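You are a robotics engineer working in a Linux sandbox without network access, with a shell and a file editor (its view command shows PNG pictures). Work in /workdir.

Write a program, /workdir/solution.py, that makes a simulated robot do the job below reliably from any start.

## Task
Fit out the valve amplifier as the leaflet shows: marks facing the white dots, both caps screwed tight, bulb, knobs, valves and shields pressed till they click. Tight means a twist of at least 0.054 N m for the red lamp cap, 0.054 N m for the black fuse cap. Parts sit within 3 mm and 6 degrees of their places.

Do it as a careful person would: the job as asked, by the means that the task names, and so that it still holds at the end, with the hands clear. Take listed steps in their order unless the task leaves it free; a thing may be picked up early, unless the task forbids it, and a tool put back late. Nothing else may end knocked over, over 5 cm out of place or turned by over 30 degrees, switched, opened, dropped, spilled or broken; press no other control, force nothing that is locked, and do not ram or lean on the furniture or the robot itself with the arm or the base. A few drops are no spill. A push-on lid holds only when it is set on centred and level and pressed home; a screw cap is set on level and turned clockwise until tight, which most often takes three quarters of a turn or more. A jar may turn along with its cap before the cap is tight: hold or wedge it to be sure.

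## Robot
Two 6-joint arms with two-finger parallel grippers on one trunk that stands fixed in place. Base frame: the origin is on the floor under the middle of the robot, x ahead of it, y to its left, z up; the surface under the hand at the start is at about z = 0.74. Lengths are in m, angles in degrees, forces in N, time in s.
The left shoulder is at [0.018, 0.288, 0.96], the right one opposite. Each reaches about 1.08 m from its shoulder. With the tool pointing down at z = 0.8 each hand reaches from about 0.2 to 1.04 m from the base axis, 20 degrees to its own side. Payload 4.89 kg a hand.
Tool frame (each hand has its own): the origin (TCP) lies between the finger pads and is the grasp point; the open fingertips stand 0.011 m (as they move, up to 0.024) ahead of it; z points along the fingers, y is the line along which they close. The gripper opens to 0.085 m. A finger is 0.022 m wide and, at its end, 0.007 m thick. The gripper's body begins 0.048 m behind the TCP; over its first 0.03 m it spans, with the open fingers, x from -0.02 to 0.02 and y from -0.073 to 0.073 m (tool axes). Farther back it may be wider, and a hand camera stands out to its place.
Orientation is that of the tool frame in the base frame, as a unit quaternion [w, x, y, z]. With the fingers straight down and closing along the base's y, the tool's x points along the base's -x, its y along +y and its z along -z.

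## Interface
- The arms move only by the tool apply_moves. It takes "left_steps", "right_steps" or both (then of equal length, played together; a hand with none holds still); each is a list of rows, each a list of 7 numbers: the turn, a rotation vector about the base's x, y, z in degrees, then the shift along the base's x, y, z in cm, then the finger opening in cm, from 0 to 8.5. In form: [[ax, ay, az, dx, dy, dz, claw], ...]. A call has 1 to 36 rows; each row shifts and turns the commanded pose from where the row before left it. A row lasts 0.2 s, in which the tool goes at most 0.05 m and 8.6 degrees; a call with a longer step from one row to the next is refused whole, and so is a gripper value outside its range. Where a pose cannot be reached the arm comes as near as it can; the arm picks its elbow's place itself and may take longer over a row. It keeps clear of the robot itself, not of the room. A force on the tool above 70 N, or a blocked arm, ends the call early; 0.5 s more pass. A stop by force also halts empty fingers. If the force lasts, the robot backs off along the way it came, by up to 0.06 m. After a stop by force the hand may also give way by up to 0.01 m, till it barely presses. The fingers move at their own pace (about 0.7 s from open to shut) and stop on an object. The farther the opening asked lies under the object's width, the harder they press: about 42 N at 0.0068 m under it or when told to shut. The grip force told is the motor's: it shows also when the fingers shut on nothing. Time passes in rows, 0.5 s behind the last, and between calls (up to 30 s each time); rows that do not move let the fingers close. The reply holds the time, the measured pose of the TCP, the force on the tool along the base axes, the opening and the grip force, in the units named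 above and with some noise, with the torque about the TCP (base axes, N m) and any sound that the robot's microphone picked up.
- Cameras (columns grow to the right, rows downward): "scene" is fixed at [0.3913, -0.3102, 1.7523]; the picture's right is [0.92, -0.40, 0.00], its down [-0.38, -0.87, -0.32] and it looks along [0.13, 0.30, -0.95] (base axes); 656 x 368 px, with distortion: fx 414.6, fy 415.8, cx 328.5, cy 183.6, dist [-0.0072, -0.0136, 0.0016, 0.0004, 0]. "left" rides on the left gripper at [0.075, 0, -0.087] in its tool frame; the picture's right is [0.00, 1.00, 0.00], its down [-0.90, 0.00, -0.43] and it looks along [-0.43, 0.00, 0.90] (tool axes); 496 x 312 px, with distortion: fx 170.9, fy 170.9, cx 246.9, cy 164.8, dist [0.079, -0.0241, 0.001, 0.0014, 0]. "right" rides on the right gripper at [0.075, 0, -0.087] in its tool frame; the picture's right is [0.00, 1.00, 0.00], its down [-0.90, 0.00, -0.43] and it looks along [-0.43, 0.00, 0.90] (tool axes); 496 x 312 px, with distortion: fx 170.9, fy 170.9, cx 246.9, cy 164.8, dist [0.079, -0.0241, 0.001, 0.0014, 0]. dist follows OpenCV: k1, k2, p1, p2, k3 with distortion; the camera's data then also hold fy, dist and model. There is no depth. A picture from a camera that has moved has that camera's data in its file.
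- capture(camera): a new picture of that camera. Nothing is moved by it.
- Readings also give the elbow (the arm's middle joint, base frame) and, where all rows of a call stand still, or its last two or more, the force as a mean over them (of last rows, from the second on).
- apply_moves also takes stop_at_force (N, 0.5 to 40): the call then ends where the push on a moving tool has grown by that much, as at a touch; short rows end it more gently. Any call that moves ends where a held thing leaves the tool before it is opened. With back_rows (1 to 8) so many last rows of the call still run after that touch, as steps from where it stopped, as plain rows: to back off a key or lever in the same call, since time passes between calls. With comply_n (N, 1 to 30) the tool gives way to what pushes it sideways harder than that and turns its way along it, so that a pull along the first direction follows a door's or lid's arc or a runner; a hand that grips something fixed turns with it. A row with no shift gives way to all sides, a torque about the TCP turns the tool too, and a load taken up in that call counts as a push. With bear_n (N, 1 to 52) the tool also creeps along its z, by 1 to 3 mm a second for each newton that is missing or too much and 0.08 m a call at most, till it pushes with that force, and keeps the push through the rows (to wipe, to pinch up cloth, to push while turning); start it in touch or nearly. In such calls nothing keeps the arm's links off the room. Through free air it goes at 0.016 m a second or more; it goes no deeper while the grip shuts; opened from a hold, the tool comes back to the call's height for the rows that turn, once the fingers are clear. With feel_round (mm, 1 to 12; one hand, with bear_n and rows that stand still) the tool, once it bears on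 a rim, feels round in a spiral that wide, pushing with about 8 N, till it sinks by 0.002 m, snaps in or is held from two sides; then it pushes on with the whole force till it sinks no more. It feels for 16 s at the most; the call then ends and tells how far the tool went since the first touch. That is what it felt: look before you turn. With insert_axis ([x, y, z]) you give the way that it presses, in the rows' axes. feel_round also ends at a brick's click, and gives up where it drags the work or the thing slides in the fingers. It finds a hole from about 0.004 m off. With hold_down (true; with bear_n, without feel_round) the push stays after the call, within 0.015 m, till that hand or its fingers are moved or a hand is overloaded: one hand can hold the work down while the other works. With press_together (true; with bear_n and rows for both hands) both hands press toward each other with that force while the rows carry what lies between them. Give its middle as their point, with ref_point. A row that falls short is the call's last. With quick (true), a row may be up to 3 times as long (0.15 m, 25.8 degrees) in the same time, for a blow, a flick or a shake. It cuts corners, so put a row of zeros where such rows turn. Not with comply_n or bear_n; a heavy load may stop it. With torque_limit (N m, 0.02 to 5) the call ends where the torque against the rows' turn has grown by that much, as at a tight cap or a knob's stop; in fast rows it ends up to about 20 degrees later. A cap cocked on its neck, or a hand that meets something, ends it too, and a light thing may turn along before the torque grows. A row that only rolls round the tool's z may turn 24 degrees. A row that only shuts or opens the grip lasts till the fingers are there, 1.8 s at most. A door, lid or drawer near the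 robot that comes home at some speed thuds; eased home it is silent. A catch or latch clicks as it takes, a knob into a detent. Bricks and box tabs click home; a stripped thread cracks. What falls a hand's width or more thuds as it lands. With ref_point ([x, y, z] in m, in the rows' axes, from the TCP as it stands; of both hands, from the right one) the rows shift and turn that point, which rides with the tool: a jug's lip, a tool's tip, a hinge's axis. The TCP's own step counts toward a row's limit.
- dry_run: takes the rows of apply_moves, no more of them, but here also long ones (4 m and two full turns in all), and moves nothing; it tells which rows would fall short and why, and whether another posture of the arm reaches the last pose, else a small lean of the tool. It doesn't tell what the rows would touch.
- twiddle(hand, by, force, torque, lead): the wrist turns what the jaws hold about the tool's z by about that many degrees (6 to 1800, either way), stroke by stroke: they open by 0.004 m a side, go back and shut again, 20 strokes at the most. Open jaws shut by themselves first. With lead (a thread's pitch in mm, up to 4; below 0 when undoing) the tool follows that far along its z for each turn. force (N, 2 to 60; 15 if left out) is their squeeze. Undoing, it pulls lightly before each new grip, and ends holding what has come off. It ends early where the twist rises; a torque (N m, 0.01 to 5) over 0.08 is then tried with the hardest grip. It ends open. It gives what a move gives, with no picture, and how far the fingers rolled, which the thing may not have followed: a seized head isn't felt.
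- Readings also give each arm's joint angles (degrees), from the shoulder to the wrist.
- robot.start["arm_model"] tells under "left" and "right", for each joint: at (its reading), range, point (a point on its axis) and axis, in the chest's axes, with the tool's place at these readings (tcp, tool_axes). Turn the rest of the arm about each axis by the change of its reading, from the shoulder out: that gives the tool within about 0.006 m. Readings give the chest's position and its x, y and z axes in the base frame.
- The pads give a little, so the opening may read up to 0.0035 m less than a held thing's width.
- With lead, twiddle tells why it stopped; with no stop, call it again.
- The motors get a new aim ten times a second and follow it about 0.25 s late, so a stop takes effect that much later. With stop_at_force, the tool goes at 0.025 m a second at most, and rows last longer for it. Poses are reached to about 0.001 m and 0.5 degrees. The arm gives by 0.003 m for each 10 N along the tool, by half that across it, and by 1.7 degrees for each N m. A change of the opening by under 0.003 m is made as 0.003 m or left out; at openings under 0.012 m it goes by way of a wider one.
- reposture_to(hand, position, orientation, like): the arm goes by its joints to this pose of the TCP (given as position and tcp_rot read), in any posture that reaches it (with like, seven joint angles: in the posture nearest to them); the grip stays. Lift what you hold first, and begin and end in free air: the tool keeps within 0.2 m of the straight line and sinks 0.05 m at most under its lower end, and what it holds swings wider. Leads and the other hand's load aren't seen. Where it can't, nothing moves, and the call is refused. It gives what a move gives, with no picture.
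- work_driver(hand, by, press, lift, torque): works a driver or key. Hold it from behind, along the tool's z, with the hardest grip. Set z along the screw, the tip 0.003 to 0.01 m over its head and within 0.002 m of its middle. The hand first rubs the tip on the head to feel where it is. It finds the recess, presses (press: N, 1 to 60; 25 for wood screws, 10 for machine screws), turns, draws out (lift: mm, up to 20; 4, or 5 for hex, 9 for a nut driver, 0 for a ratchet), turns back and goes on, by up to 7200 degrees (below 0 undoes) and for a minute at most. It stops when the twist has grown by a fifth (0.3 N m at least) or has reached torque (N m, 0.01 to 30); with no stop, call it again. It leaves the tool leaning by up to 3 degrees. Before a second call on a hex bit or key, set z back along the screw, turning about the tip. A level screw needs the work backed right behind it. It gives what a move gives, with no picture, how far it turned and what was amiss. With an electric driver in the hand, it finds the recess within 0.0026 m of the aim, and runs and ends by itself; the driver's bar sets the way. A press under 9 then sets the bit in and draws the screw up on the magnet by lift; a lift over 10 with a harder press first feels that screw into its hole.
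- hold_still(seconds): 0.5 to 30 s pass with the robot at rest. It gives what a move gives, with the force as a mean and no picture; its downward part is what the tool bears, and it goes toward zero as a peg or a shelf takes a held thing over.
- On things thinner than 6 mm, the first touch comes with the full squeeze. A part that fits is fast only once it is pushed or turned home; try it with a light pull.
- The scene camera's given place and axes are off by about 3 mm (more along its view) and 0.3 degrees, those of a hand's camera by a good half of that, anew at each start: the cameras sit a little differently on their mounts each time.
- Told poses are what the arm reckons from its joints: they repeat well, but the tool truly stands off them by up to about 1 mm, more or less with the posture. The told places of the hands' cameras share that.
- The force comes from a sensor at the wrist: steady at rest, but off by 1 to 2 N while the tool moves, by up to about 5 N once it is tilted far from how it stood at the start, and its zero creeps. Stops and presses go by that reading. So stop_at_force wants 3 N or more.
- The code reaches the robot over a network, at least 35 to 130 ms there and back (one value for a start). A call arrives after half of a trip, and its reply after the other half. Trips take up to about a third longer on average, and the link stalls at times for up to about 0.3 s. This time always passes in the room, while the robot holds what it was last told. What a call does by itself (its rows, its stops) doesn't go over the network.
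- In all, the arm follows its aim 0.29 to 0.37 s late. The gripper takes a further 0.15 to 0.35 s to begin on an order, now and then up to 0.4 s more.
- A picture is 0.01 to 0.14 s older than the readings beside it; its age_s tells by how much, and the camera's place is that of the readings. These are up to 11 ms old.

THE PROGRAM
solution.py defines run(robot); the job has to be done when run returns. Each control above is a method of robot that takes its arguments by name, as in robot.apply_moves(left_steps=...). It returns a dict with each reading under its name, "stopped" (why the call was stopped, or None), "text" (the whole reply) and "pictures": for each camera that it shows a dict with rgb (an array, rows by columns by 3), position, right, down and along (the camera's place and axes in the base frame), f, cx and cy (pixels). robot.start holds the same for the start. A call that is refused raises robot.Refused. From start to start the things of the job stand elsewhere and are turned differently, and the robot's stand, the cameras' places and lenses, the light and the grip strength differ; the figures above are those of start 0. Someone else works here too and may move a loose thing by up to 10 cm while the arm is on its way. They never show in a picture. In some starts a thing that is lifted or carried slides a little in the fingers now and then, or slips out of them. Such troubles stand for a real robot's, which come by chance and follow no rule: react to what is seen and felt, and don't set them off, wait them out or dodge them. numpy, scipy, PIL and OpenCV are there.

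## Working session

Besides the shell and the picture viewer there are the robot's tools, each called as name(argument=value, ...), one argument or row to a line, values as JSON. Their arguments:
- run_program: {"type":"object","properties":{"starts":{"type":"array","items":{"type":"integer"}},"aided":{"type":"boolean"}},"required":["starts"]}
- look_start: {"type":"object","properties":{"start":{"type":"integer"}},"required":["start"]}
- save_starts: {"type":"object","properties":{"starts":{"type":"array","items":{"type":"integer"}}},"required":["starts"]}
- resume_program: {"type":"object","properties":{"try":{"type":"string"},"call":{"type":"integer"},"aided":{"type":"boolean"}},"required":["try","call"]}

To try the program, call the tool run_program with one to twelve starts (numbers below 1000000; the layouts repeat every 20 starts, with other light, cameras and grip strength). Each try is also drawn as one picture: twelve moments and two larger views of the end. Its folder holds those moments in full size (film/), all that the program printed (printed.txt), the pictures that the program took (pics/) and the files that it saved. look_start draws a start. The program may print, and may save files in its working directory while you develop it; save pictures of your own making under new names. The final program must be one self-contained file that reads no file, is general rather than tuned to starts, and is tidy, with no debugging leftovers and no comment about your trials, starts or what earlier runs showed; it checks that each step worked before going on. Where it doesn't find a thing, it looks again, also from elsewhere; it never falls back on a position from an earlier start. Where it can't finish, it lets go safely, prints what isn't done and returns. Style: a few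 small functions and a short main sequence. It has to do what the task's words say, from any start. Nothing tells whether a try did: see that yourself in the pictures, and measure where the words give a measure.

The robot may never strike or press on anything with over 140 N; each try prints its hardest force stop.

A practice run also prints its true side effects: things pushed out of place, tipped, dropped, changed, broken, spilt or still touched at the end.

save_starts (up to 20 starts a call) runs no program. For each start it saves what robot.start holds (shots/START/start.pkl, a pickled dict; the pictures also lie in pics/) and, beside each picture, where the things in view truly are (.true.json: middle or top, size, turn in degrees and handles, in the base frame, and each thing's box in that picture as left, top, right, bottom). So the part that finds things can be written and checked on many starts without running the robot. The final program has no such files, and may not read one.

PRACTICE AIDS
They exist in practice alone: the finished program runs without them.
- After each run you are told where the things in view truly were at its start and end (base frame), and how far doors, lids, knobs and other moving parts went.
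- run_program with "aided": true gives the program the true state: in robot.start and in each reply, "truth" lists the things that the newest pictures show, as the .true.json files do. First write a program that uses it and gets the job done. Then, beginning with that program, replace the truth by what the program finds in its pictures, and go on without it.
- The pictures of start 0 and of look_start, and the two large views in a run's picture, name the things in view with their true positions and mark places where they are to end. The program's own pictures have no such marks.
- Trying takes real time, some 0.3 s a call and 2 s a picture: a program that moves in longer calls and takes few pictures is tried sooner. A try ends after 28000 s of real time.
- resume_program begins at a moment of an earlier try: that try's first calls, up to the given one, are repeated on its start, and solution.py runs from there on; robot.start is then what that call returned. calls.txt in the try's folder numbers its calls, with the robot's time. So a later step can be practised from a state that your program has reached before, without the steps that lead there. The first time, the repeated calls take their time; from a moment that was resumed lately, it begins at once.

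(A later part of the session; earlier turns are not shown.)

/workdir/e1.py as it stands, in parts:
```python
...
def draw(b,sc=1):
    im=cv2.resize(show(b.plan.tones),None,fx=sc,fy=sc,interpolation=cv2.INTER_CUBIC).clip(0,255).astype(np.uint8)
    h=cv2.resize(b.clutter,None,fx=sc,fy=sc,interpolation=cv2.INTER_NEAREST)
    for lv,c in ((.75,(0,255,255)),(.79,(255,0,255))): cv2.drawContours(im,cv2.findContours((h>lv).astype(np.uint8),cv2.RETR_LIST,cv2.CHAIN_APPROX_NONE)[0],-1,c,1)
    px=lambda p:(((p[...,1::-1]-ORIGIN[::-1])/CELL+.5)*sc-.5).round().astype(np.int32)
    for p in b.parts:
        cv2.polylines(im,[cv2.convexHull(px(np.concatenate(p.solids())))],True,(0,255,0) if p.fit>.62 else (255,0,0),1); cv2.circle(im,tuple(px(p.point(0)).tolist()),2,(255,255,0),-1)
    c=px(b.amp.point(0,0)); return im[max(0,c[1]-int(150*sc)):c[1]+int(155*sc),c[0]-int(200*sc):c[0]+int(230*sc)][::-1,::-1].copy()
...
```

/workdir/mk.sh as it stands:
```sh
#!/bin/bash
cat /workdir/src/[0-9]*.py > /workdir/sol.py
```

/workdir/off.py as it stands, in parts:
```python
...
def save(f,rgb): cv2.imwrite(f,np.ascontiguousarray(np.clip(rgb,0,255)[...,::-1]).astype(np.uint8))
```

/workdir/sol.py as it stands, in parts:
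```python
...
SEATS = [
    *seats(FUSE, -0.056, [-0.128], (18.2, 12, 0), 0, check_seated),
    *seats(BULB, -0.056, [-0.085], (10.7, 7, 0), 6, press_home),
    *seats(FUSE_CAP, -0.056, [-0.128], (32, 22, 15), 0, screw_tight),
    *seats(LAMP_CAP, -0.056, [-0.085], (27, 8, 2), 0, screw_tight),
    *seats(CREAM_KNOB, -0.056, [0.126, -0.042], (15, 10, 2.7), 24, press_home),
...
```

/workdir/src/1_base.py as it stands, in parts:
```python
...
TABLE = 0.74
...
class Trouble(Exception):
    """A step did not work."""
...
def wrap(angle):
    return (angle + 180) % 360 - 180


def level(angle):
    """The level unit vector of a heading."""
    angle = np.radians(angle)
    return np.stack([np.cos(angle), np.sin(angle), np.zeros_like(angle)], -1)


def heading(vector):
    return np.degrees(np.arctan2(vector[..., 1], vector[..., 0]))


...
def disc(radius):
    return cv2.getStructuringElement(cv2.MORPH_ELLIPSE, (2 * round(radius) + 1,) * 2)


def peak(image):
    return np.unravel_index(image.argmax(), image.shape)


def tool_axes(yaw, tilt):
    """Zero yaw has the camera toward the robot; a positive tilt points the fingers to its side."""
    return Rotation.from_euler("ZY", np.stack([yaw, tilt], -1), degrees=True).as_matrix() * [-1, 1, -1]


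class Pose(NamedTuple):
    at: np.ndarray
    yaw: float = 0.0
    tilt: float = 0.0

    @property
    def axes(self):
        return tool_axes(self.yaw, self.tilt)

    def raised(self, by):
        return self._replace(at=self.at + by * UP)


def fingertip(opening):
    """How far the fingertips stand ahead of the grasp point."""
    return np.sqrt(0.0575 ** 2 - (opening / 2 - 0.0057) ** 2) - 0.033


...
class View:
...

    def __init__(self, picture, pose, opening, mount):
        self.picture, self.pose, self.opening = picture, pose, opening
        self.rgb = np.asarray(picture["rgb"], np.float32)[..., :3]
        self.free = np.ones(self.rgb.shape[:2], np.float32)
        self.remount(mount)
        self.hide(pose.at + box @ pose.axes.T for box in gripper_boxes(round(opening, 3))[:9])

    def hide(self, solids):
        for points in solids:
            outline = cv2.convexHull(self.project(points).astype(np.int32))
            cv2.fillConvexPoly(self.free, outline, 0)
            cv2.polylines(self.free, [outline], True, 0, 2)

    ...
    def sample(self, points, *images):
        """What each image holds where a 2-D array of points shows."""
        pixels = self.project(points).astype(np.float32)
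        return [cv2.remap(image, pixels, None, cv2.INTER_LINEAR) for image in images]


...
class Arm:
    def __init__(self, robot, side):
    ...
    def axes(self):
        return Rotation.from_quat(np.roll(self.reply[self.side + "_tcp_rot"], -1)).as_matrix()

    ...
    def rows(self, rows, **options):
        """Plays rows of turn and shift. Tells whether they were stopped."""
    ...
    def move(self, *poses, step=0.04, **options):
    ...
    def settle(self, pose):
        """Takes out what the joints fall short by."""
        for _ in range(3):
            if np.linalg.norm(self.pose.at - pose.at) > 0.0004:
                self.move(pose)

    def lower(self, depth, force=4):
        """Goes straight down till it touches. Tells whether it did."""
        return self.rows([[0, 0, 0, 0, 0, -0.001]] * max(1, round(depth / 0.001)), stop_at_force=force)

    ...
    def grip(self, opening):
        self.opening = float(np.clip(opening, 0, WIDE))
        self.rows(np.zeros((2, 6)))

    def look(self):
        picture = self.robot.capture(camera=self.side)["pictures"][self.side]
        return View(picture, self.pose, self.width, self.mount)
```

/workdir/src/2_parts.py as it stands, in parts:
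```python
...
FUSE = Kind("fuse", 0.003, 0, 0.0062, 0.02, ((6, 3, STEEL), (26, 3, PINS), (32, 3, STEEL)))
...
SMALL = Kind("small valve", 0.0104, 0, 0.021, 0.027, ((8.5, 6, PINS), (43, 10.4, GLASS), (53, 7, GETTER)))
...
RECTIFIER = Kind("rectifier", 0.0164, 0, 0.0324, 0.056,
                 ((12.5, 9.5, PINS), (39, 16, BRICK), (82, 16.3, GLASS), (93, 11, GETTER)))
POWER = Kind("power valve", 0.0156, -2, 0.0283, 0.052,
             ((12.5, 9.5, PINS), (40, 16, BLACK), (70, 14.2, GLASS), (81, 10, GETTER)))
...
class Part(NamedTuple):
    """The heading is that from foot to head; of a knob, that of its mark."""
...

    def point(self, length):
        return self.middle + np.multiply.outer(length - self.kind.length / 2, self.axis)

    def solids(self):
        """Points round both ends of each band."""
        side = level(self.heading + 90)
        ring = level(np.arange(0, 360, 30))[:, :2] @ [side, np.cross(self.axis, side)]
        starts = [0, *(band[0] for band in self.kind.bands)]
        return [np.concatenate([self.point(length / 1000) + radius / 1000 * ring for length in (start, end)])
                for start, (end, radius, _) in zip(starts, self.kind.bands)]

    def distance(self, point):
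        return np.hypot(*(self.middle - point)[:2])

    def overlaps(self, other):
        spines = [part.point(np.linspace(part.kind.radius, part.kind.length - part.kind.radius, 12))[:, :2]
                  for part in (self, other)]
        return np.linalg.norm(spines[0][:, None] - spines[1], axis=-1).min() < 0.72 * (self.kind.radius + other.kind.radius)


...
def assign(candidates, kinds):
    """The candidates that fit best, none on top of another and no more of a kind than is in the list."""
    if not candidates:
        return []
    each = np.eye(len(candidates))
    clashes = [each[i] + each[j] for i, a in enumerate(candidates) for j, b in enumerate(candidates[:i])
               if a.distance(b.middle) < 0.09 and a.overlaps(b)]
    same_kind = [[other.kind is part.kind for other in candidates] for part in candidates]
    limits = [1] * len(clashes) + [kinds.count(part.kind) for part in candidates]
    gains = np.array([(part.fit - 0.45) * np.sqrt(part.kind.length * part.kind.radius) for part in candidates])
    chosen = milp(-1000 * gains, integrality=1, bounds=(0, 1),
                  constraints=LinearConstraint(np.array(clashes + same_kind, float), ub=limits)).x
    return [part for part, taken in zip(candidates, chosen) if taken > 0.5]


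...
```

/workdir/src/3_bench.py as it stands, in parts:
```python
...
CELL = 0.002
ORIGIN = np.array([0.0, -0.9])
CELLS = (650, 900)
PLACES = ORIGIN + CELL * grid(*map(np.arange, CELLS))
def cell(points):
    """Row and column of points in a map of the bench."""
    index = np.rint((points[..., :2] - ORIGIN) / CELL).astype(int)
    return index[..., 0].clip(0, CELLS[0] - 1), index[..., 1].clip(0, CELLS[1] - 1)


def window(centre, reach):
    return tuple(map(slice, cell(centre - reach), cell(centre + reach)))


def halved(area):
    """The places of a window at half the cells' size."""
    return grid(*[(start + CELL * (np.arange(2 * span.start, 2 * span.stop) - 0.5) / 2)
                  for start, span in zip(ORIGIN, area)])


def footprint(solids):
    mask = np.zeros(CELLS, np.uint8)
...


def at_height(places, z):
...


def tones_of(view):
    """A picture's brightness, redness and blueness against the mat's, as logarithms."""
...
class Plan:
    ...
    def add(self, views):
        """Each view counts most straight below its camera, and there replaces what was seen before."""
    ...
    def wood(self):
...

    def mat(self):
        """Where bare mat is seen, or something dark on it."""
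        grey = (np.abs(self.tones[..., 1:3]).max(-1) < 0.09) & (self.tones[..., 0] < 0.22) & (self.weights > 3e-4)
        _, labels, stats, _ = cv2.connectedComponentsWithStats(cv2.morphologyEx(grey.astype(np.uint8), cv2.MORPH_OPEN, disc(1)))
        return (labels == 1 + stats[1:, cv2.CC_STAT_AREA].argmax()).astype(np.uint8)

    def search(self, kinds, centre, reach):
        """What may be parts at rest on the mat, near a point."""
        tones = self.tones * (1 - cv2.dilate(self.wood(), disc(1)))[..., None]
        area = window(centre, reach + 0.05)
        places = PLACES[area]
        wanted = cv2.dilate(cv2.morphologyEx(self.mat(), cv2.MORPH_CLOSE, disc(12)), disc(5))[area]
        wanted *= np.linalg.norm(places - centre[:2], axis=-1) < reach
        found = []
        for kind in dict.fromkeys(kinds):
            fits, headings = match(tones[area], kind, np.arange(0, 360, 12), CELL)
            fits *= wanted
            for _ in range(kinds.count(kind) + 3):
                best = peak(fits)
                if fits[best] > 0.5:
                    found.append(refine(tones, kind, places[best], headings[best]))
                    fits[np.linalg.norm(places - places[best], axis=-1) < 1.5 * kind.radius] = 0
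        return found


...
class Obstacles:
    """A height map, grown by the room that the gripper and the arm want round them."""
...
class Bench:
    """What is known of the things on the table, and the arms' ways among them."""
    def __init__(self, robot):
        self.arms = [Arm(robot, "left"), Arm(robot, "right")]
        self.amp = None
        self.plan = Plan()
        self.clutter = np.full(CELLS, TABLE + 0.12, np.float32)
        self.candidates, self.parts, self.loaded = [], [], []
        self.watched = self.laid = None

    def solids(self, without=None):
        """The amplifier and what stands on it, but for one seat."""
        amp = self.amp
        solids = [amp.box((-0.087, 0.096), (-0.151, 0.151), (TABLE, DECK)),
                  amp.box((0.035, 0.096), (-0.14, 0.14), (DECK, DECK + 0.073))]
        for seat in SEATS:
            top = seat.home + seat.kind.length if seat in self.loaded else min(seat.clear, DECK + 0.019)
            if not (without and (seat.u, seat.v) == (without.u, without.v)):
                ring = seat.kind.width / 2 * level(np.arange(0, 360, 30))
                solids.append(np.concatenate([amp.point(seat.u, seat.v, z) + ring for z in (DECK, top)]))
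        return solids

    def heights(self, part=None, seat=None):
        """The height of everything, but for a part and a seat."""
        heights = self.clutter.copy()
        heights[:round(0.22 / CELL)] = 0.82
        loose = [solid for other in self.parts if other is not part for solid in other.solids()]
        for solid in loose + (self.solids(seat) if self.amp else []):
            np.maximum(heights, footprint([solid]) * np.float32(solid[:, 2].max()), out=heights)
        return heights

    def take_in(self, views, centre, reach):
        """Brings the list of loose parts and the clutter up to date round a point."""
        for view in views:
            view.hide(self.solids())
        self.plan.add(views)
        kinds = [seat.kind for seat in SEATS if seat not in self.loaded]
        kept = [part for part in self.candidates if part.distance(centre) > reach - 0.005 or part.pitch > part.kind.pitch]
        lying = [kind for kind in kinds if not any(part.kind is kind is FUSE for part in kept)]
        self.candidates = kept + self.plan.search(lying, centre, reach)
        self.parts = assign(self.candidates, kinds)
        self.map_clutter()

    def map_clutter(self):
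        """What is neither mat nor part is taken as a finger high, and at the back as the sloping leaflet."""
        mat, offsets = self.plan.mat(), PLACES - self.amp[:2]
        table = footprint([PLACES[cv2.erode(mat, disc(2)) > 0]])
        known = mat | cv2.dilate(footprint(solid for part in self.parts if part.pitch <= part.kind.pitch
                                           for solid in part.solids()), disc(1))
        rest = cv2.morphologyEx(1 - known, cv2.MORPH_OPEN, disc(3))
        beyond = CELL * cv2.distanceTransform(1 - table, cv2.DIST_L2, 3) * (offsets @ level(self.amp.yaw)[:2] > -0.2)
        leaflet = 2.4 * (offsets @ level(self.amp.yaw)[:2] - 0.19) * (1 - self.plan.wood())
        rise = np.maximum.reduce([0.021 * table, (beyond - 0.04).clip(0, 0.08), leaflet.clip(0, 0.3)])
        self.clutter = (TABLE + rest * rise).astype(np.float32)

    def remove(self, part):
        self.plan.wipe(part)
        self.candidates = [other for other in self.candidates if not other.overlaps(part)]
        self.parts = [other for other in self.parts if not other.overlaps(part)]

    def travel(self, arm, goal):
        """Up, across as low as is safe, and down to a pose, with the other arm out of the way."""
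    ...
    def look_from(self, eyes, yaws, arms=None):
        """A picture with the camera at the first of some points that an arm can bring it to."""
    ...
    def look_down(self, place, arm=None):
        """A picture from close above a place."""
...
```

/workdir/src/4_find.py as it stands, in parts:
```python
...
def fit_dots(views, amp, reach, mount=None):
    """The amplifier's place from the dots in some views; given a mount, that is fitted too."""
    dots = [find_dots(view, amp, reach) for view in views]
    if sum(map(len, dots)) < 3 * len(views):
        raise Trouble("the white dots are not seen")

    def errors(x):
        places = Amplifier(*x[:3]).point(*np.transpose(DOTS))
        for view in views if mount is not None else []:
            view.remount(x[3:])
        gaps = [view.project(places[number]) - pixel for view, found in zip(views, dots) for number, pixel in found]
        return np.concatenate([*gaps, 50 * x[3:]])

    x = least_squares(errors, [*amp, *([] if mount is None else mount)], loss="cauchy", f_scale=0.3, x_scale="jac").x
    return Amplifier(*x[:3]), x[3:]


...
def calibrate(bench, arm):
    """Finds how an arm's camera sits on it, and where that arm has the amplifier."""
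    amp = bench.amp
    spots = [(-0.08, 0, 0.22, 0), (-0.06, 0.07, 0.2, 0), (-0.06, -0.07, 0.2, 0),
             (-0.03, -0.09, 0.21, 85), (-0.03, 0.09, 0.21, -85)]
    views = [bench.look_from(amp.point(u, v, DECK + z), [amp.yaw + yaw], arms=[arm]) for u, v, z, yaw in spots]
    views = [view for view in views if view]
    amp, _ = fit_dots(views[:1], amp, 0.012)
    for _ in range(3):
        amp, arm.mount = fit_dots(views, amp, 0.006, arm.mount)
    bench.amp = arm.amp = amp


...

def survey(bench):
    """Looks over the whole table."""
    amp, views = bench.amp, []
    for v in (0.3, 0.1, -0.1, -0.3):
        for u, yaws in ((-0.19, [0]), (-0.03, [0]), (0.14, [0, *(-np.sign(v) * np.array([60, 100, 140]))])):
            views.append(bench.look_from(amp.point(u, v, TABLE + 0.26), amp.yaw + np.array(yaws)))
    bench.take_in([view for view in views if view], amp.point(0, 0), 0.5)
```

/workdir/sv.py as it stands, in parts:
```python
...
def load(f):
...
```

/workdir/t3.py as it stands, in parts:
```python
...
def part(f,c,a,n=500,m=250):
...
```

```bash
cd /workdir && python - <<'E'
s=open('src/3_bench.py').read()
a=s.index('    def mat(self):'); b=s.index('        found = []')
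s=s[:a]+'''    def pieces(self, length, width):
        """The middle and heading of the wooden things of a size."""
        for outline in cv2.findContours(self.wood(), cv2.RETR_EXTERNAL, cv2.CHAIN_APPROX_NONE)[0]:
            middle, sides, angle = cv2.minAreaRect(np.ascontiguousarray(outline[..., ::-1]))
            if np.abs(CELL * np.sort(sides) - [width, length]).max() < 0.015:
                yield ORIGIN + CELL * np.array(middle), angle + 90 * (sides[1] > sides[0])

    def grey(self, darkest):
        light, colour = self.tones[..., 0], np.abs(self.tones[..., 1:3]).max(-1)
        return ((colour < 0.09) & (darkest < light) & (light < 0.2) & (self.weights > 3e-4)).astype(np.uint8)

    def mat(self):
        """The mat, with the gaps closed that things on it make."""
        bare = cv2.morphologyEx(self.grey(-0.2) * (self.tones[..., 3] < 0.03), cv2.MORPH_OPEN, disc(4))
        _, labels, stats, _ = cv2.connectedComponentsWithStats(bare)
        bare = np.isin(labels, 1 + np.flatnonzero(stats[1:, cv2.CC_STAT_AREA] > 0.008 / CELL ** 2))
        return cv2.morphologyEx(bare.astype(np.uint8), cv2.MORPH_CLOSE, np.ones((75, 75), np.uint8))

    def search(self, kinds, centre, reach):
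        """What may be parts at rest on the mat, near a point."""
        tones = self.tones * (1 - cv2.dilate(self.wood(), disc(1)))[..., None]
        area = window(centre, reach + 0.05)
        places = PLACES[area]
        wanted = cv2.dilate(self.mat(), disc(8))[area] * (np.linalg.norm(places - centre[:2], axis=-1) < reach)
'''+s[b:]
s=s.replace("if fits[best] > 0.5:","if fits[best] > 0.45:")
a=s.index('        mat, offsets = self.plan.mat()'); b=s.index('    def remove(')
s=s[:a]+'''        mat, back = self.plan.mat(), (PLACES - self.amp[:2]) @ level(self.amp.yaw)[:2]
        self.table = footprint([PLACES[mat > 0]])
        resting = footprint(solid for part in self.parts if not part.in_wood for solid in part.solids())
        known = self.plan.grey(-2) * cv2.dilate(mat, disc(8)) | cv2.dilate(resting, disc(1))
        beyond = CELL * cv2.distanceTransform(1 - self.table, cv2.DIST_L2, 3) * (back > -0.2)
        leaflet = 2.4 * (back - 0.19) * (1 - self.plan.wood())
        rise = np.maximum.reduce([0.021 * self.table, (beyond - 0.04).clip(0, 0.08), leaflet.clip(0, 0.3)])
        self.clutter = (TABLE + rise * cv2.morphologyEx(1 - known, cv2.MORPH_OPEN, disc(3))).astype(np.float32)

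'''+s[b:]
s=s.replace('''        kinds = [seat.kind for seat in SEATS if seat not in self.loaded]
        kept = [part for part in self.candidates if part.distance(centre) > reach - 0.005 or part.pitch > part.kind.pitch]
        lying = [kind for kind in kinds if not any(part.kind is kind is FUSE for part in kept)]
        self.candidates = kept + self.plan.search(lying, centre, reach)
        self.parts = assign(self.candidates, kinds)
        self.map_clutter()
''','''        kept = [part for part in self.candidates if part.distance(centre) > reach - 0.005 or part.in_wood]
        kinds = [kind for kind in self.wanted() if kind is not FUSE or not any(p.kind is FUSE and p.in_wood for p in kept)]
        self.candidates = kept + self.plan.search(kinds, centre, reach)
        self.parts = assign(self.candidates, self.wanted())
        self.map_clutter()
''').replace('''    def take_in(''','''    def wanted(self):
        return [seat.kind for seat in SEATS if seat not in self.loaded]

    def take_in(''')
s=s.replace("self.clutter = np.full(CELLS, TABLE + 0.12, np.float32)","self.clutter = np.full(CELLS, TABLE + 0.12, np.float32)\n        self.table = None")
s=s.replace("top = seat.home + seat.kind.length if","top = seat.inside + seat.kind.length if")
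s=s.replace('''        self.parts = [other for other in self.parts if not other.overlaps(part)]
''','''        self.parts = [other for other in self.parts if not other.overlaps(part)]
        self.watched = None
''')
open('src/3_bench.py','w').write(s)
s=open('src/2_parts.py').read()
s=s.replace("(part.fit - 0.45)","(part.fit - 0.4)").replace('''    def point(self, length):''','''    @property
    def in_wood(self):
        """Whether it stands in the fuse's block or in the rack."""
        return self.pitch > self.kind.pitch

    def point(self, length):''')
open('src/2_parts.py','w').write(s)
s=open('src/4_find.py').read()
s=s.replace("if sum(map(len, dots)) < 3 * len(views):","if sum(map(len, dots)) < 5 * len(views):")
s=s.replace("amp, _ = fit_dots(views[:1], amp, 0.012)","amp, _ = fit_dots(views[:1], amp, 0.06)")
s=s[:s.index('def survey')]+'''def metal_spot(view, places, part):
    """For each place, how much a part's top there would show as a disc of metal with wood round it."""
    radius = part.kind.radius
    tone, free = view.sample(at_height(places, part.point(part.kind.length - radius / 2)[2]), tones_of(view), view.free)
    metal = ((tone[..., 2] + 0.28) / 0.17).clip(0, 1) * ((tone[..., 0] + 0.35) / 0.3).clip(0, 1)
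    inner, outer = (disc(r).astype(np.float32) for r in (900 * radius, 1000 * radius + 4))
    top, around = cv2.filter2D(metal, -1, inner), cv2.filter2D(metal, -1, outer)
    return top / inner.sum(), (around - top) / (outer.sum() - inner.sum()), cv2.erode(free, disc(12)) > 0.99


def standing(kind, place, fit):
    foot = TABLE + (0.005 if kind is FUSE else 0.012)
    return Part(kind, at_height(place, foot + kind.length / 2), 0, 90, fit)


def find_standing(bench, views):
    """Both holes of the block, in case the fuse is there, and the valves that stand in the rack."""
    found = [standing(FUSE, middle + way * level(angle)[:2], 0.6)
             for middle, angle in bench.plan.pieces(0.08, 0.03) for way in (0.02, -0.02)]
    for middle, angle in bench.plan.pieces(0.18, 0.1):
        places = halved(window(middle, 0.1))
        holes = (np.abs((places - middle) @ level(np.array([angle, angle + 90]))[:, :2].T) < [0.072, 0.034]).all(-1)
        near = sorted(views, key=lambda view: np.linalg.norm(view.at[:2] - middle))[:6]
        for kind in (SMALL, POWER, RECTIFIER):
            spots = [metal_spot(view, places, standing(kind, middle, 0)) for view in near]
            fits = holes * np.min([np.where(free, top, 1) for top, _, free in spots], 0)
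            while fits.max() > 0.45:
                found.append(standing(kind, places[peak(fits)], 0.4 + fits.max() / 2))
                fits[np.linalg.norm(places - places[peak(fits)], axis=-1) < 0.03] = 0
    return found


def survey(bench, shift=0.0):
    """Looks over the whole table, and closely at what is doubtful."""
    amp, views = bench.amp, []
    for v in np.arange(0.3 + shift, -0.31 - shift, -0.2):
        for u, yaws in ((-0.19, [0]), (-0.03, [0]), (0.14, [0, *(-np.copysign([60, 100, 140], v))])):
            views.append(bench.look_from(amp.point(u + shift / 2, v, TABLE + 0.26), amp.yaw + np.array(yaws)))
    views, bench.candidates = [view for view in views if view], []
    bench.take_in(views, amp.point(0, 0), 0.5)
    bench.candidates += find_standing(bench, views)
    bench.parts, seen = assign(bench.candidates, bench.wanted()), []
    for _ in range(8):
        doubtful = [part for part in bench.parts if part.fit < 0.7 and all(part.distance(at) > 0.01 for at in seen)]
        if doubtful:
            seen.append(doubtful[0].middle)
            inspect(bench, doubtful[0])


def inspect(bench, part, arm=None):
    """Looks at a part from close above, and puts right what is known of it and its neighbours."""
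    view = bench.look_down(part.middle, arm)
    if part.in_wood:
        places = halved(window(part.middle, 0.03))
        top, around, _ = metal_spot(view, places, part)
        fits = (top - around) * (np.linalg.norm(places - part.middle[:2], axis=-1) < 0.01)
        weights = (fits - 0.85 * fits.max()).clip(0)
        bench.candidates = [other for other in bench.candidates if other is not part]
        if fits.max() > 0.4:
            bench.candidates.append(standing(part.kind, np.tensordot(weights, places) / weights.sum(), 0.95))
    bench.take_in([view], part.middle, 0.07)
    bench.watched = view, part.middle
'''
open('src/4_find.py','w').write(s)
s=open('src/1_base.py').read()
s=s.replace('''    def __init__(self, picture, pose, opening, mount):
        self.picture, self.pose, self.opening = picture, pose, opening
''','''    def __init__(self, picture, pose, opening, mount, arm=None):
        self.picture, self.pose, self.opening, self.arm = picture, pose, opening, arm
''').replace("self.pose, self.width, self.mount)","self.pose, self.width, self.mount, self)")
open('src/1_base.py','w').write(s)
E
./mk.sh
cat > e2.py <<'E'
from e1 import *
def two(s):
    amp,vs,T=load(f'data/{s}.pkl'); b=Bench(R); b.amp=amp
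    for v in vs: v.hide(b.solids())
    b.plan.add(vs); b.parts=pickle.load(open(f'data/b{s}.pkl','rb'))[2]; b.map_clutter()
    f=find_standing(b,vs); msg=f'{s} '
    for t in T:
        if t['name']=='mains fuse' or (t['name']=='small valve' and t['tilt']==0):
            msg+=str([(p.kind.name,round(p.distance(t['centre'])*1e3,1)) for p in f if p.distance(t['centre'])<.02])
    msg+=str([(p.kind.name,round(float(p.fit),2)) for p in f if p.kind is not FUSE])+f' racks {len(list(b.plan.pieces(.18,.1)))} blocks {len(list(b.plan.pieces(.08,.03)))}'
    b.plan.tones[...,2]+=.3*cv2.dilate(b.plan.mat(),disc(8))
    return msg,draw(b,.7)
if __name__=='__main__':
    Rs=Pool(2).map(two,range(20))
    for r in Rs: print(r[0])
    ims=[r[1] for r in Rs]; ims=[cv2.resize(i,ims[0].shape[1::-1]) for i in ims]
    save('v/a.png',np.vstack([np.hstack(ims[i:i+5]) for i in range(0,20,5)]))
E
time python e2.py
```

```text
0 [('fuse', np.float64(2.2))][('power valve', 0.9), ('power valve', 0.79), ('power valve', 0.7), ('power valve', 0.67), ('rectifier', 0.9), ('rectifier', 0.9), ('rectifier', 0.9), ('rectifier', 0.79), ('rectifier', 0.76), ('rectifier', 0.66), ('rectifier', 0.63)] racks 1 blocks 1
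1 [('fuse', np.float64(0.8))][('small valve', 0.89), ('small valve', 0.66), ('power valve', 0.9), ('power valve', 0.85), ('power valve', 0.68), ('rectifier', 0.9), ('rectifier', 0.9), ('rectifier', 0.73), ('rectifier', 0.69)] racks 1 blocks 1
2 [][('power valve', 0.75), ('power valve', 0.74), ('rectifier', 0.82), ('rectifier', 0.81)] racks 1 blocks 0
3 [('fuse', np.float64(1.3))][('small valve', np.float64(1.6)), ('power valve', np.float64(14.6))][('small valve', 0.87), ('power valve', 0.9), ('power valve', 0.69), ('power valve', 0.65), ('rectifier', 0.9), ('rectifier', 0.9), ('rectifier', 0.65)] racks 1 blocks 1
4 [('fuse', np.float64(1.4))][('power valve', 0.9), ('power valve', 0.75), ('rectifier', 0.9), ('rectifier', 0.9), ('rectifier', 0.65)] racks 1 blocks 1
5 [('fuse', np.float64(1.6))][('power valve', 0.9), ('power valve', 0.78), ('rectifier', 0.9), ('rectifier', 0.9), ('rectifier', 0.9), ('rectifier', 0.76), ('rectifier', 0.65), ('rectifier', 0.64)] racks 1 blocks 1
6 [('fuse', np.float64(1.6))][] racks 0 blocks 1
7 [('fuse', np.float64(1.4))][('power valve', 0.9), ('power valve', 0.75), ('power valve', 0.75), ('power valve', 0.7), ('rectifier', 0.9), ('rectifier', 0.9), ('rectifier', 0.74), ('rectifier', 0.74)] racks 1 blocks 1
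8 [('fuse', np.float64(2.2))][('power valve', 0.9), ('power valve', 0.75), ('power valve', 0.75), ('power valve', 0.7), ('rectifier', 0.9), ('rectifier', 0.9), ('rectifier', 0.9), ('rectifier', 0.82), ('rectifier', 0.81)] racks 1 blocks 1
9 [('fuse', np.float64(1.8))][('power valve', 0.9), ('power valve', 0.68), ('rectifier', 0.9), ('rectifier', 0.9), ('rectifier', 0.73), ('rectifier', 0.66), ('rectifier', 0.64)] racks 1 blocks 1
10 [('fuse', np.float64(0.8))][('rectifier', 0.75), ('rectifier', 0.72)] racks 1 blocks 1
11 [('fuse', np.float64(1.9))][('power valve', 0.9), ('power valve', 0.77), ('power valve', 0.73), ('power valve', 0.65), ('rectifier', 0.9), ('rectifier', 0.86), ('rectifier', 0.85), ('rectifier', 0.81)] racks 1 blocks 1
12 [('fuse', np.float64(1.4))][('power valve', 0.9), ('power valve', 0.75), ('power valve', 0.74), ('rectifier', 0.9), ('rectifier', 0.9), ('rectifier', 0.83), ('rectifier', 0.68)] racks 1 blocks 1
13 [('fuse', np.float64(1.6))][('power valve', 0.9), ('power valve', 0.9), ('rectifier', 0.9), ('rectifier', 0.9), ('rectifier', 0.9), ('rectifier', 0.81), ('rectifier', 0.7), ('rectifier', 0.69), ('rectifier', 0.67)] racks 1 blocks 1
14 [('fuse', np.float64(0.6))][('power valve', 0.9), ('power valve', 0.74), ('power valve', 0.72), ('rectifier', 0.9), ('rectifier', 0.9), ('rectifier', 0.77), ('rectifier', 0.73)] racks 1 blocks 1
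15 [('fuse', np.float64(2.3))][('power valve', 0.9), ('power valve', 0.74), ('power valve', 0.72), ('rectifier', 0.9), ('rectifier', 0.83), ('rectifier', 0.81), ('rectifier', 0.7)] racks 1 blocks 1
16 [('fuse', np.float64(2.9))][('power valve', 0.9), ('power valve', 0.9), ('power valve', 0.7), ('rectifier', 0.9), ('rectifier', 0.9), ('rectifier', 0.9), ('rectifier', 0.76), ('rectifier', 0.69), ('rectifier', 0.64), ('rectifier', 0.64), ('rectifier', 0.63)] racks 1 blocks 1
17 [('fuse', np.float64(0.9))][('small valve', 0.8), ('power valve', 0.9), ('power valve', 0.83), ('rectifier', 0.9), ('rectifier', 0.9)] racks 1 blocks 1
18 [('fuse', np.float64(1.5))][('small valve', 0.7), ('power valve', 0.9), ('power valve', 0.78), ('power valve', 0.75), ('rectifier', 0.9), ('rectifier', 0.89), ('rectifier', 0.87), ('rectifier', 0.82)] racks 1 blocks 1
19 [('fuse', np.float64(2.5))][('power valve', 0.9), ('power valve', 0.75), ('power valve', 0.7), ('power valve', 0.68), ('rectifier', 0.9), ('rectifier', 0.9), ('rectifier', 0.8), ('rectifier', 0.77), ('rectifier', 0.73)] racks 1 blocks 1
real	0m11.873s
user	0m20.066s
sys	0m1.412s
```

View /workdir/v/a.png

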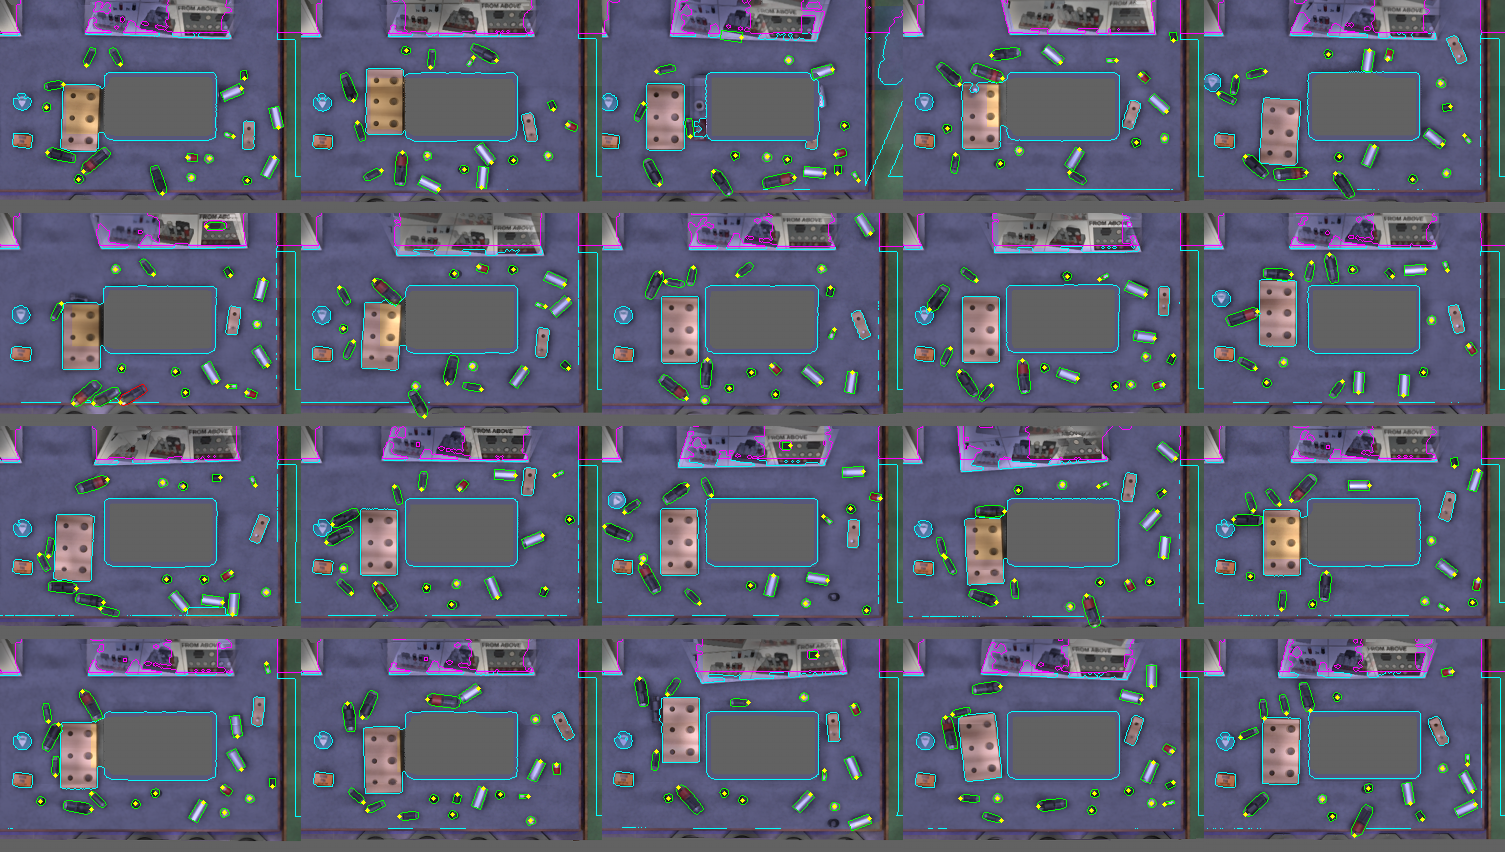

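```bash
cd /workdir && python - <<'E'
s=open('src/3_bench.py').read()
s=s.replace("[width, length]).max() < 0.015:","[width, length]).max() < 0.18 * length:")
s=s.replace('''        loose = [solid for other in self.parts if other is not part for solid in other.solids()]
''','''        others = self.parts + [other for other in self.candidates if other.in_wood]
        loose = [solid for other in others if other is not part for solid in other.solids()]
''')
open('src/3_bench.py','w').write(s)
s=open('src/4_find.py').read()
a=s.index('def metal_spot')
s=s[:a]+'''def standing(kind, place, fit):
    foot = TABLE + (0.005 if kind is FUSE else 0.012)
    return Part(kind, at_height(place, foot + kind.length / 2), 0, 90, fit)


def holes(bench):
    """The fuse and the valves as they would stand in each hole of their block and rack."""
    found = [standing(FUSE, middle + way * level(angle)[:2], 0.65)
             for middle, angle in bench.plan.pieces(0.08, 0.03) for way in (0.02, -0.02)]
    for middle, angle in bench.plan.pieces(0.18, 0.1):
        inward = level(angle + 90)[:2] * np.sign(level(angle + 90)[:2] @ (bench.amp[:2] - middle))
        found += [standing(kind, middle + side * inward + way * level(angle)[:2], 0.65) for way in (-0.06, 0, 0.06)
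                  for kind, side in ((SMALL, -0.025), (POWER, 0.025), (RECTIFIER, 0.025))]
    return found


def find_top(view, part):
    """A standing part where its top shows as a disc of metal with wood round it, in a list; else an empty list."""
    places, radius = halved(window(part.middle, 0.035)), part.kind.radius
    tone, = view.sample(at_height(places, part.point(part.kind.length - radius / 2)[2]), tones_of(view))
    metal = ((tone[..., 2] + 0.28) / 0.17).clip(0, 1) * ((tone[..., 0] + 0.35) / 0.3).clip(0, 1)
    inner, outer = (disc(size).astype(np.float32) for size in (900 * radius, 1000 * radius + 4))
    top, both = cv2.filter2D(metal, -1, inner), cv2.filter2D(metal, -1, outer)
    fits = top / inner.sum() - (both - top) / (outer.sum() - inner.sum())
    fits *= np.linalg.norm(places - part.middle[:2], axis=-1) < 0.01
    weights = (fits - 0.85 * fits.max()).clip(0)
    return [standing(part.kind, np.tensordot(weights, places) / weights.sum(), 0.95)] if fits.max() > 0.4 else []


def inspect(bench, part, arm=None):
    """Looks at a part from close above, and puts right what is known of it and its neighbours."""
    view = bench.look_down(part.middle, arm)
    if part.in_wood:
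        bench.candidates = [other for other in bench.candidates if other is not part] + find_top(view, part)
    bench.take_in([view], part.middle, 0.07)
    bench.watched = view


def survey(bench, shift=0.0):
    """Looks over the whole table, and closely at what is doubtful."""
    amp, views = bench.amp, []
    for v in np.arange(0.3 + shift, -0.31 - shift, -0.2):
        for u, yaws in ((-0.19, [0]), (-0.03, [0]), (0.14, [0, *(-np.copysign([60, 100, 140], v))])):
            views.append(bench.look_from(amp.point(u + shift / 2, v, TABLE + 0.26), amp.yaw + np.array(yaws)))
    bench.candidates, seen = [], []
    bench.take_in([view for view in views if view], amp.point(0, 0), 0.5)
    bench.candidates += holes(bench)
    bench.parts = assign(bench.candidates, bench.wanted())
    for _ in range(14):
        for part in bench.parts:
            if part.fit < 0.7 and (part.in_wood or all(part.distance(place) > 0.01 for place in seen)):
                seen.append(part.middle)
                inspect(bench, part)
                break
    bench.candidates = [part for part in bench.candidates if not part.in_wood or part.fit > 0.7]
    bench.parts = assign(bench.candidates, bench.wanted())
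'''
open('src/4_find.py','w').write(s)
E
cat > src/5_hands.py <<'E'


# ---------------------------------------------------------------- picking up

class Grasp(NamedTuple):
    """A part as it rests, and the pose in which an arm takes it with fingers that close to a width."""
    arm: Arm
    part: Part
    pose: Pose
    width: float
    opening: float

    def in_tool(self, points):
        return (points - self.pose.at) @ self.pose.axes

    @property
    def foot(self):
        return self.in_tool(self.part.point(0))

    def moved(self, place, angle):
        """The same grasp of the part at rest in another place."""
        part, turn = self.part, angle - self.part.heading
        middle = at_height(place[:2], part.middle[2])
        at = middle + Rotation.from_euler("z", turn, degrees=True).apply(self.pose.at - part.middle)
        return self._replace(part=part._replace(middle=middle, heading=angle),
                             pose=Pose(at, self.pose.yaw + turn, self.pose.tilt))


def fingers_at(tips, yaw, tilt, width):
    return Pose(tips - fingertip(width) * tool_axes(yaw, tilt)[:, 2], yaw, tilt)


def across(part, length, yaw, tilt):
    """Fingers on both sides of a lying part, with their lowest corner just over the mat."""
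    tips = at_height(part.point(length)[:2], TABLE + 0.001 + 0.011 * np.sin(np.radians(abs(tilt))))
    return fingers_at(tips, yaw, tilt, part.kind.width)


def ways_to_fit(part):
    """Poses, widths and spans of the grasps in which a part can be stood on its foot."""
    kind = part.kind
    if part.pitch == 90:
        tips = part.point(kind.hold if kind in KNOBS or kind is FUSE else kind.length - 0.024)
        yaws = sorted(wrap(part.heading + 22.5 + np.arange(0, 360, 45)), key=abs)
        return [(fingers_at(tips, yaw, 0, kind.width), kind.width, kind.width + 0.001) for yaw in yaws]
    shifts = [0, -0.004, 0.004] if kind.length > 0.05 else [0]
    return [(across(part, kind.hold + shift, part.heading, tilt), kind.width, 2 * kind.radius)
            for shift in shifts for tilt in (45, 52, 38)]


def ways_to_shift(part):
    """Poses, widths and spans of the grasps in which a part can be put down elsewhere."""
    kind = part.kind
    if part.pitch == 90:
        return [] if part.in_wood else ways_to_fit(part)
    shifts = kind.length * np.array([0, 0.12, -0.12, 0.24, -0.24] if kind.length > 0.05 else [0])
    ways = [(across(part, kind.length / 2 + shift, part.heading + turn, tilt), kind.width, 2 * kind.radius)
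            for tilt in (0, 25, -25) for shift in shifts for turn in (0, 180)]
    if kind.length < 0.06:
        ways += [(fingers_at(at_height(part.middle[:2], TABLE + 0.003) + aside * level(part.heading + 90),
                             part.heading + turn, 0, kind.length), kind.length, kind.length)
                 for aside in (0, 0.005, -0.005) for turn in (90, -90)]
    return ways


def seat_pose(grasp, seat, obstacles):
    """The pose that has a grasped part at home in its seat, or None."""
    amp, part = grasp.arm.amp, grasp.part
    tilt = grasp.pose.tilt + part.pitch - 90
    turns = [grasp.pose.yaw - part.heading] if part.kind in KNOBS else [0, 15, -15, 30, -30, 50, -50]
    poses = [Pose(amp.point(seat.u, seat.v, seat.home) - tool_axes(amp.yaw + turn, tilt) @ grasp.foot, amp.yaw + turn, tilt)
             for turn in turns]
    return next(iter(obstacles.free(grasp.arm, poses, grasp.width + 0.008)), None)


def find_grasp(bench, part, care, seat=None):
    """A grasp with so much spare opening and margin; given a seat, one that reaches it too."""
    spare, margin = care
    around, at_seat = Obstacles(bench.heights(part), margin), seat and Obstacles(bench.heights(part, seat), 0.002)
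    watcher = bench.watcher(part)
    for arm in sorted(bench.arms, key=lambda arm: (arm is not watcher, np.linalg.norm(arm.base - part.middle))):
        for pose, width, span in ways_to_fit(part) if seat else ways_to_shift(part):
            grasp = Grasp(arm, part, pose, width, span + spare)
            if around.free(arm, [pose], grasp.opening) and (not seat or seat_pose(grasp, seat, at_seat)):
                return grasp
    return None


def pick_up(bench, grasp):
    arm, part, pose = grasp[:3]
    if part.kind in KNOBS:
        bench.remove(part)
    arm.opening = grasp.opening
    bench.travel(arm, pose.raised(0.045))
    bench.remove(part)
    arm.settle(pose.raised(0.045))
    if arm.move(pose.raised(0.004), step=0.005, stop_at_force=6):
        raise Trouble(f"the fingers met something on their way to the {part.kind.name}")
    arm.settle(pose)
    arm.grip(grasp.width - 0.007)
    shift = (arm.pose.at - pose.at) @ pose.axes * [1, 0, 1] @ pose.axes.T
    arm.held = grasp._replace(pose=Pose(pose.at + shift, pose.yaw, arm.pose.tilt))
    check_hold(arm)
    arm.move(arm.pose.raised(0.03), step=0.01)
    check_hold(arm)


def check_hold(arm):
    kind = arm.held.part.kind
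    if not arm.held.width - 0.003 < arm.width < max(arm.held.width, 2 * kind.radius) + 0.003:
        raise Trouble(f"the {kind.name} is not in the fingers")


def let_go(arm, rise=0.04):
    arm.grip(arm.width + 0.008)
    arm.held = None
    arm.move(arm.pose.raised(rise), step=0.015)


def lay_aside(bench, arm):
    """Puts the part in the hand down in the open, turned so that it can be taken up for its seat."""
    held, heights = arm.held, bench.heights()
    seat = next(seat for seat in SEATS if seat.kind is held.part.kind and seat not in bench.loaded)
    clearance = CELL * cv2.distanceTransform(bench.table * (heights < TABLE + 0.001), cv2.DIST_L2, 3)
    merit = clearance.clip(0, 0.06) - 0.05 * np.linalg.norm(PLACES - bench.amp.point(-0.15, 0)[:2], axis=-1)
    around = Obstacles(heights, 0.006)
    for _ in range(25):
        place = PLACES[peak(merit)]
        merit[np.linalg.norm(PLACES - place, axis=-1) < 0.025] = -1
        for angle in (180, 135, -135, 90, -90, 45, -45):
            laid = held.moved(place, angle)
            if (clearance[cell(laid.part.point(np.linspace(0, laid.part.kind.length, 9)))].min() > laid.part.kind.radius + 0.012
                    and around.free(arm, [laid.pose], held.opening) and find_grasp(bench, laid.part, ROOMY, seat)):
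                bench.travel(arm, laid.pose.raised(0.012))
                arm.lower(0.02, 3)
                let_go(arm)
                bench.laid = laid.part
                return inspect(bench, laid.part, arm)
    raise Trouble("there is no room on the mat")


def roll_free(bench, part):
    """Rolls a lying part a little way out from what it lies against, under the shut fingertips."""
    obstacles, kind = Obstacles(bench.heights(part), 0.002), part.kind
    top = part.point(0.35 * kind.length if kind is POWER else kind.length / 2) + kind.radius * UP
    body = part.point(np.linspace(0, kind.length, 12))
    gaps = CELL * cv2.distanceTransform(bench.table * (bench.heights(part) < TABLE + 0.001), cv2.DIST_L2, 3)
    way = max(level(part.heading + np.array([90, -90])), key=lambda way: gaps[cell(body + (kind.radius + 0.008) * way)].sum())
    poses = [fingers_at(top - 0.006 * way + rise * UP, heading(way) + turn, 0, 0) for rise in (0, 0.002) for turn in (0, 180)]
    for arm in sorted(bench.arms, key=lambda arm: np.linalg.norm(arm.base - top)):
        for pose in obstacles.free(arm, poses, 0):
            arm.opening = 0
            bench.travel(arm, pose.raised(0.008))
            arm.lower(0.014, 3)
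            arm.rows([[0, 0, 0, *(0.002 * way)]] * 13 + [np.zeros(6)] * 3, bear_n=3)
            arm.move(arm.pose.raised(0.03), step=0.005)
            arm.opening = WIDE
            return inspect(bench, part._replace(middle=part.middle + 0.013 * way), arm)
    raise Trouble(f"the {kind.name} is out of reach")


ROOMY, CLOSE, TIGHT = (0.014, 0.004), (0.008, 0.002), (0.005, 0)


def choose_grasp(bench, parts, seat):
    """The best grasp of any of some parts, and whether it leads straight to the seat."""
    for care, direct in ((ROOMY, True), (CLOSE, True), (ROOMY, False), (CLOSE, False), (TIGHT, True), (TIGHT, False)):
        for part in parts:
            grasp = find_grasp(bench, part, care, seat if direct else None)
            if grasp:
                return grasp, direct
    for other in bench.parts:
        if other.kind is not seat.kind and any(other.overlaps(part, 1.5) for part in parts):
            grasp = find_grasp(bench, other, CLOSE)
            if grasp:
                return grasp, False
    return None, False


def fetch(bench, seat):
    """Brings a part for a seat into a hand, shifting it or its neighbours first where it must. Returns that arm."""
    surveys = [0.1, 0.0]
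    for _ in range(16):
        parts = [bench.oriented(part) for part in bench.parts if part.kind is seat.kind and part.fit > 0.55]
        parts.sort(key=lambda part: (not bench.watcher(part), -part.fit))
        if not parts:
            if not surveys:
                break
            survey(bench, surveys.pop())
            continue
        grasp, direct = choose_grasp(bench, [part for part in parts if bench.watcher(part)] or parts, seat)
        part = grasp.part if grasp else parts[0]
        if not bench.watcher(part) or grasp and grasp.arm is not bench.watcher(part) and not grasp.arm.looked(part):
            inspect(bench, part, grasp and grasp.arm)
        elif not grasp:
            roll_free(bench, part)
        else:
            pick_up(bench, grasp)
            if direct:
                return grasp.arm
            lay_aside(bench, grasp.arm)
    raise Trouble(f"no {seat.kind.name} could be picked up")
E
echo ok
```

```text
ok
```

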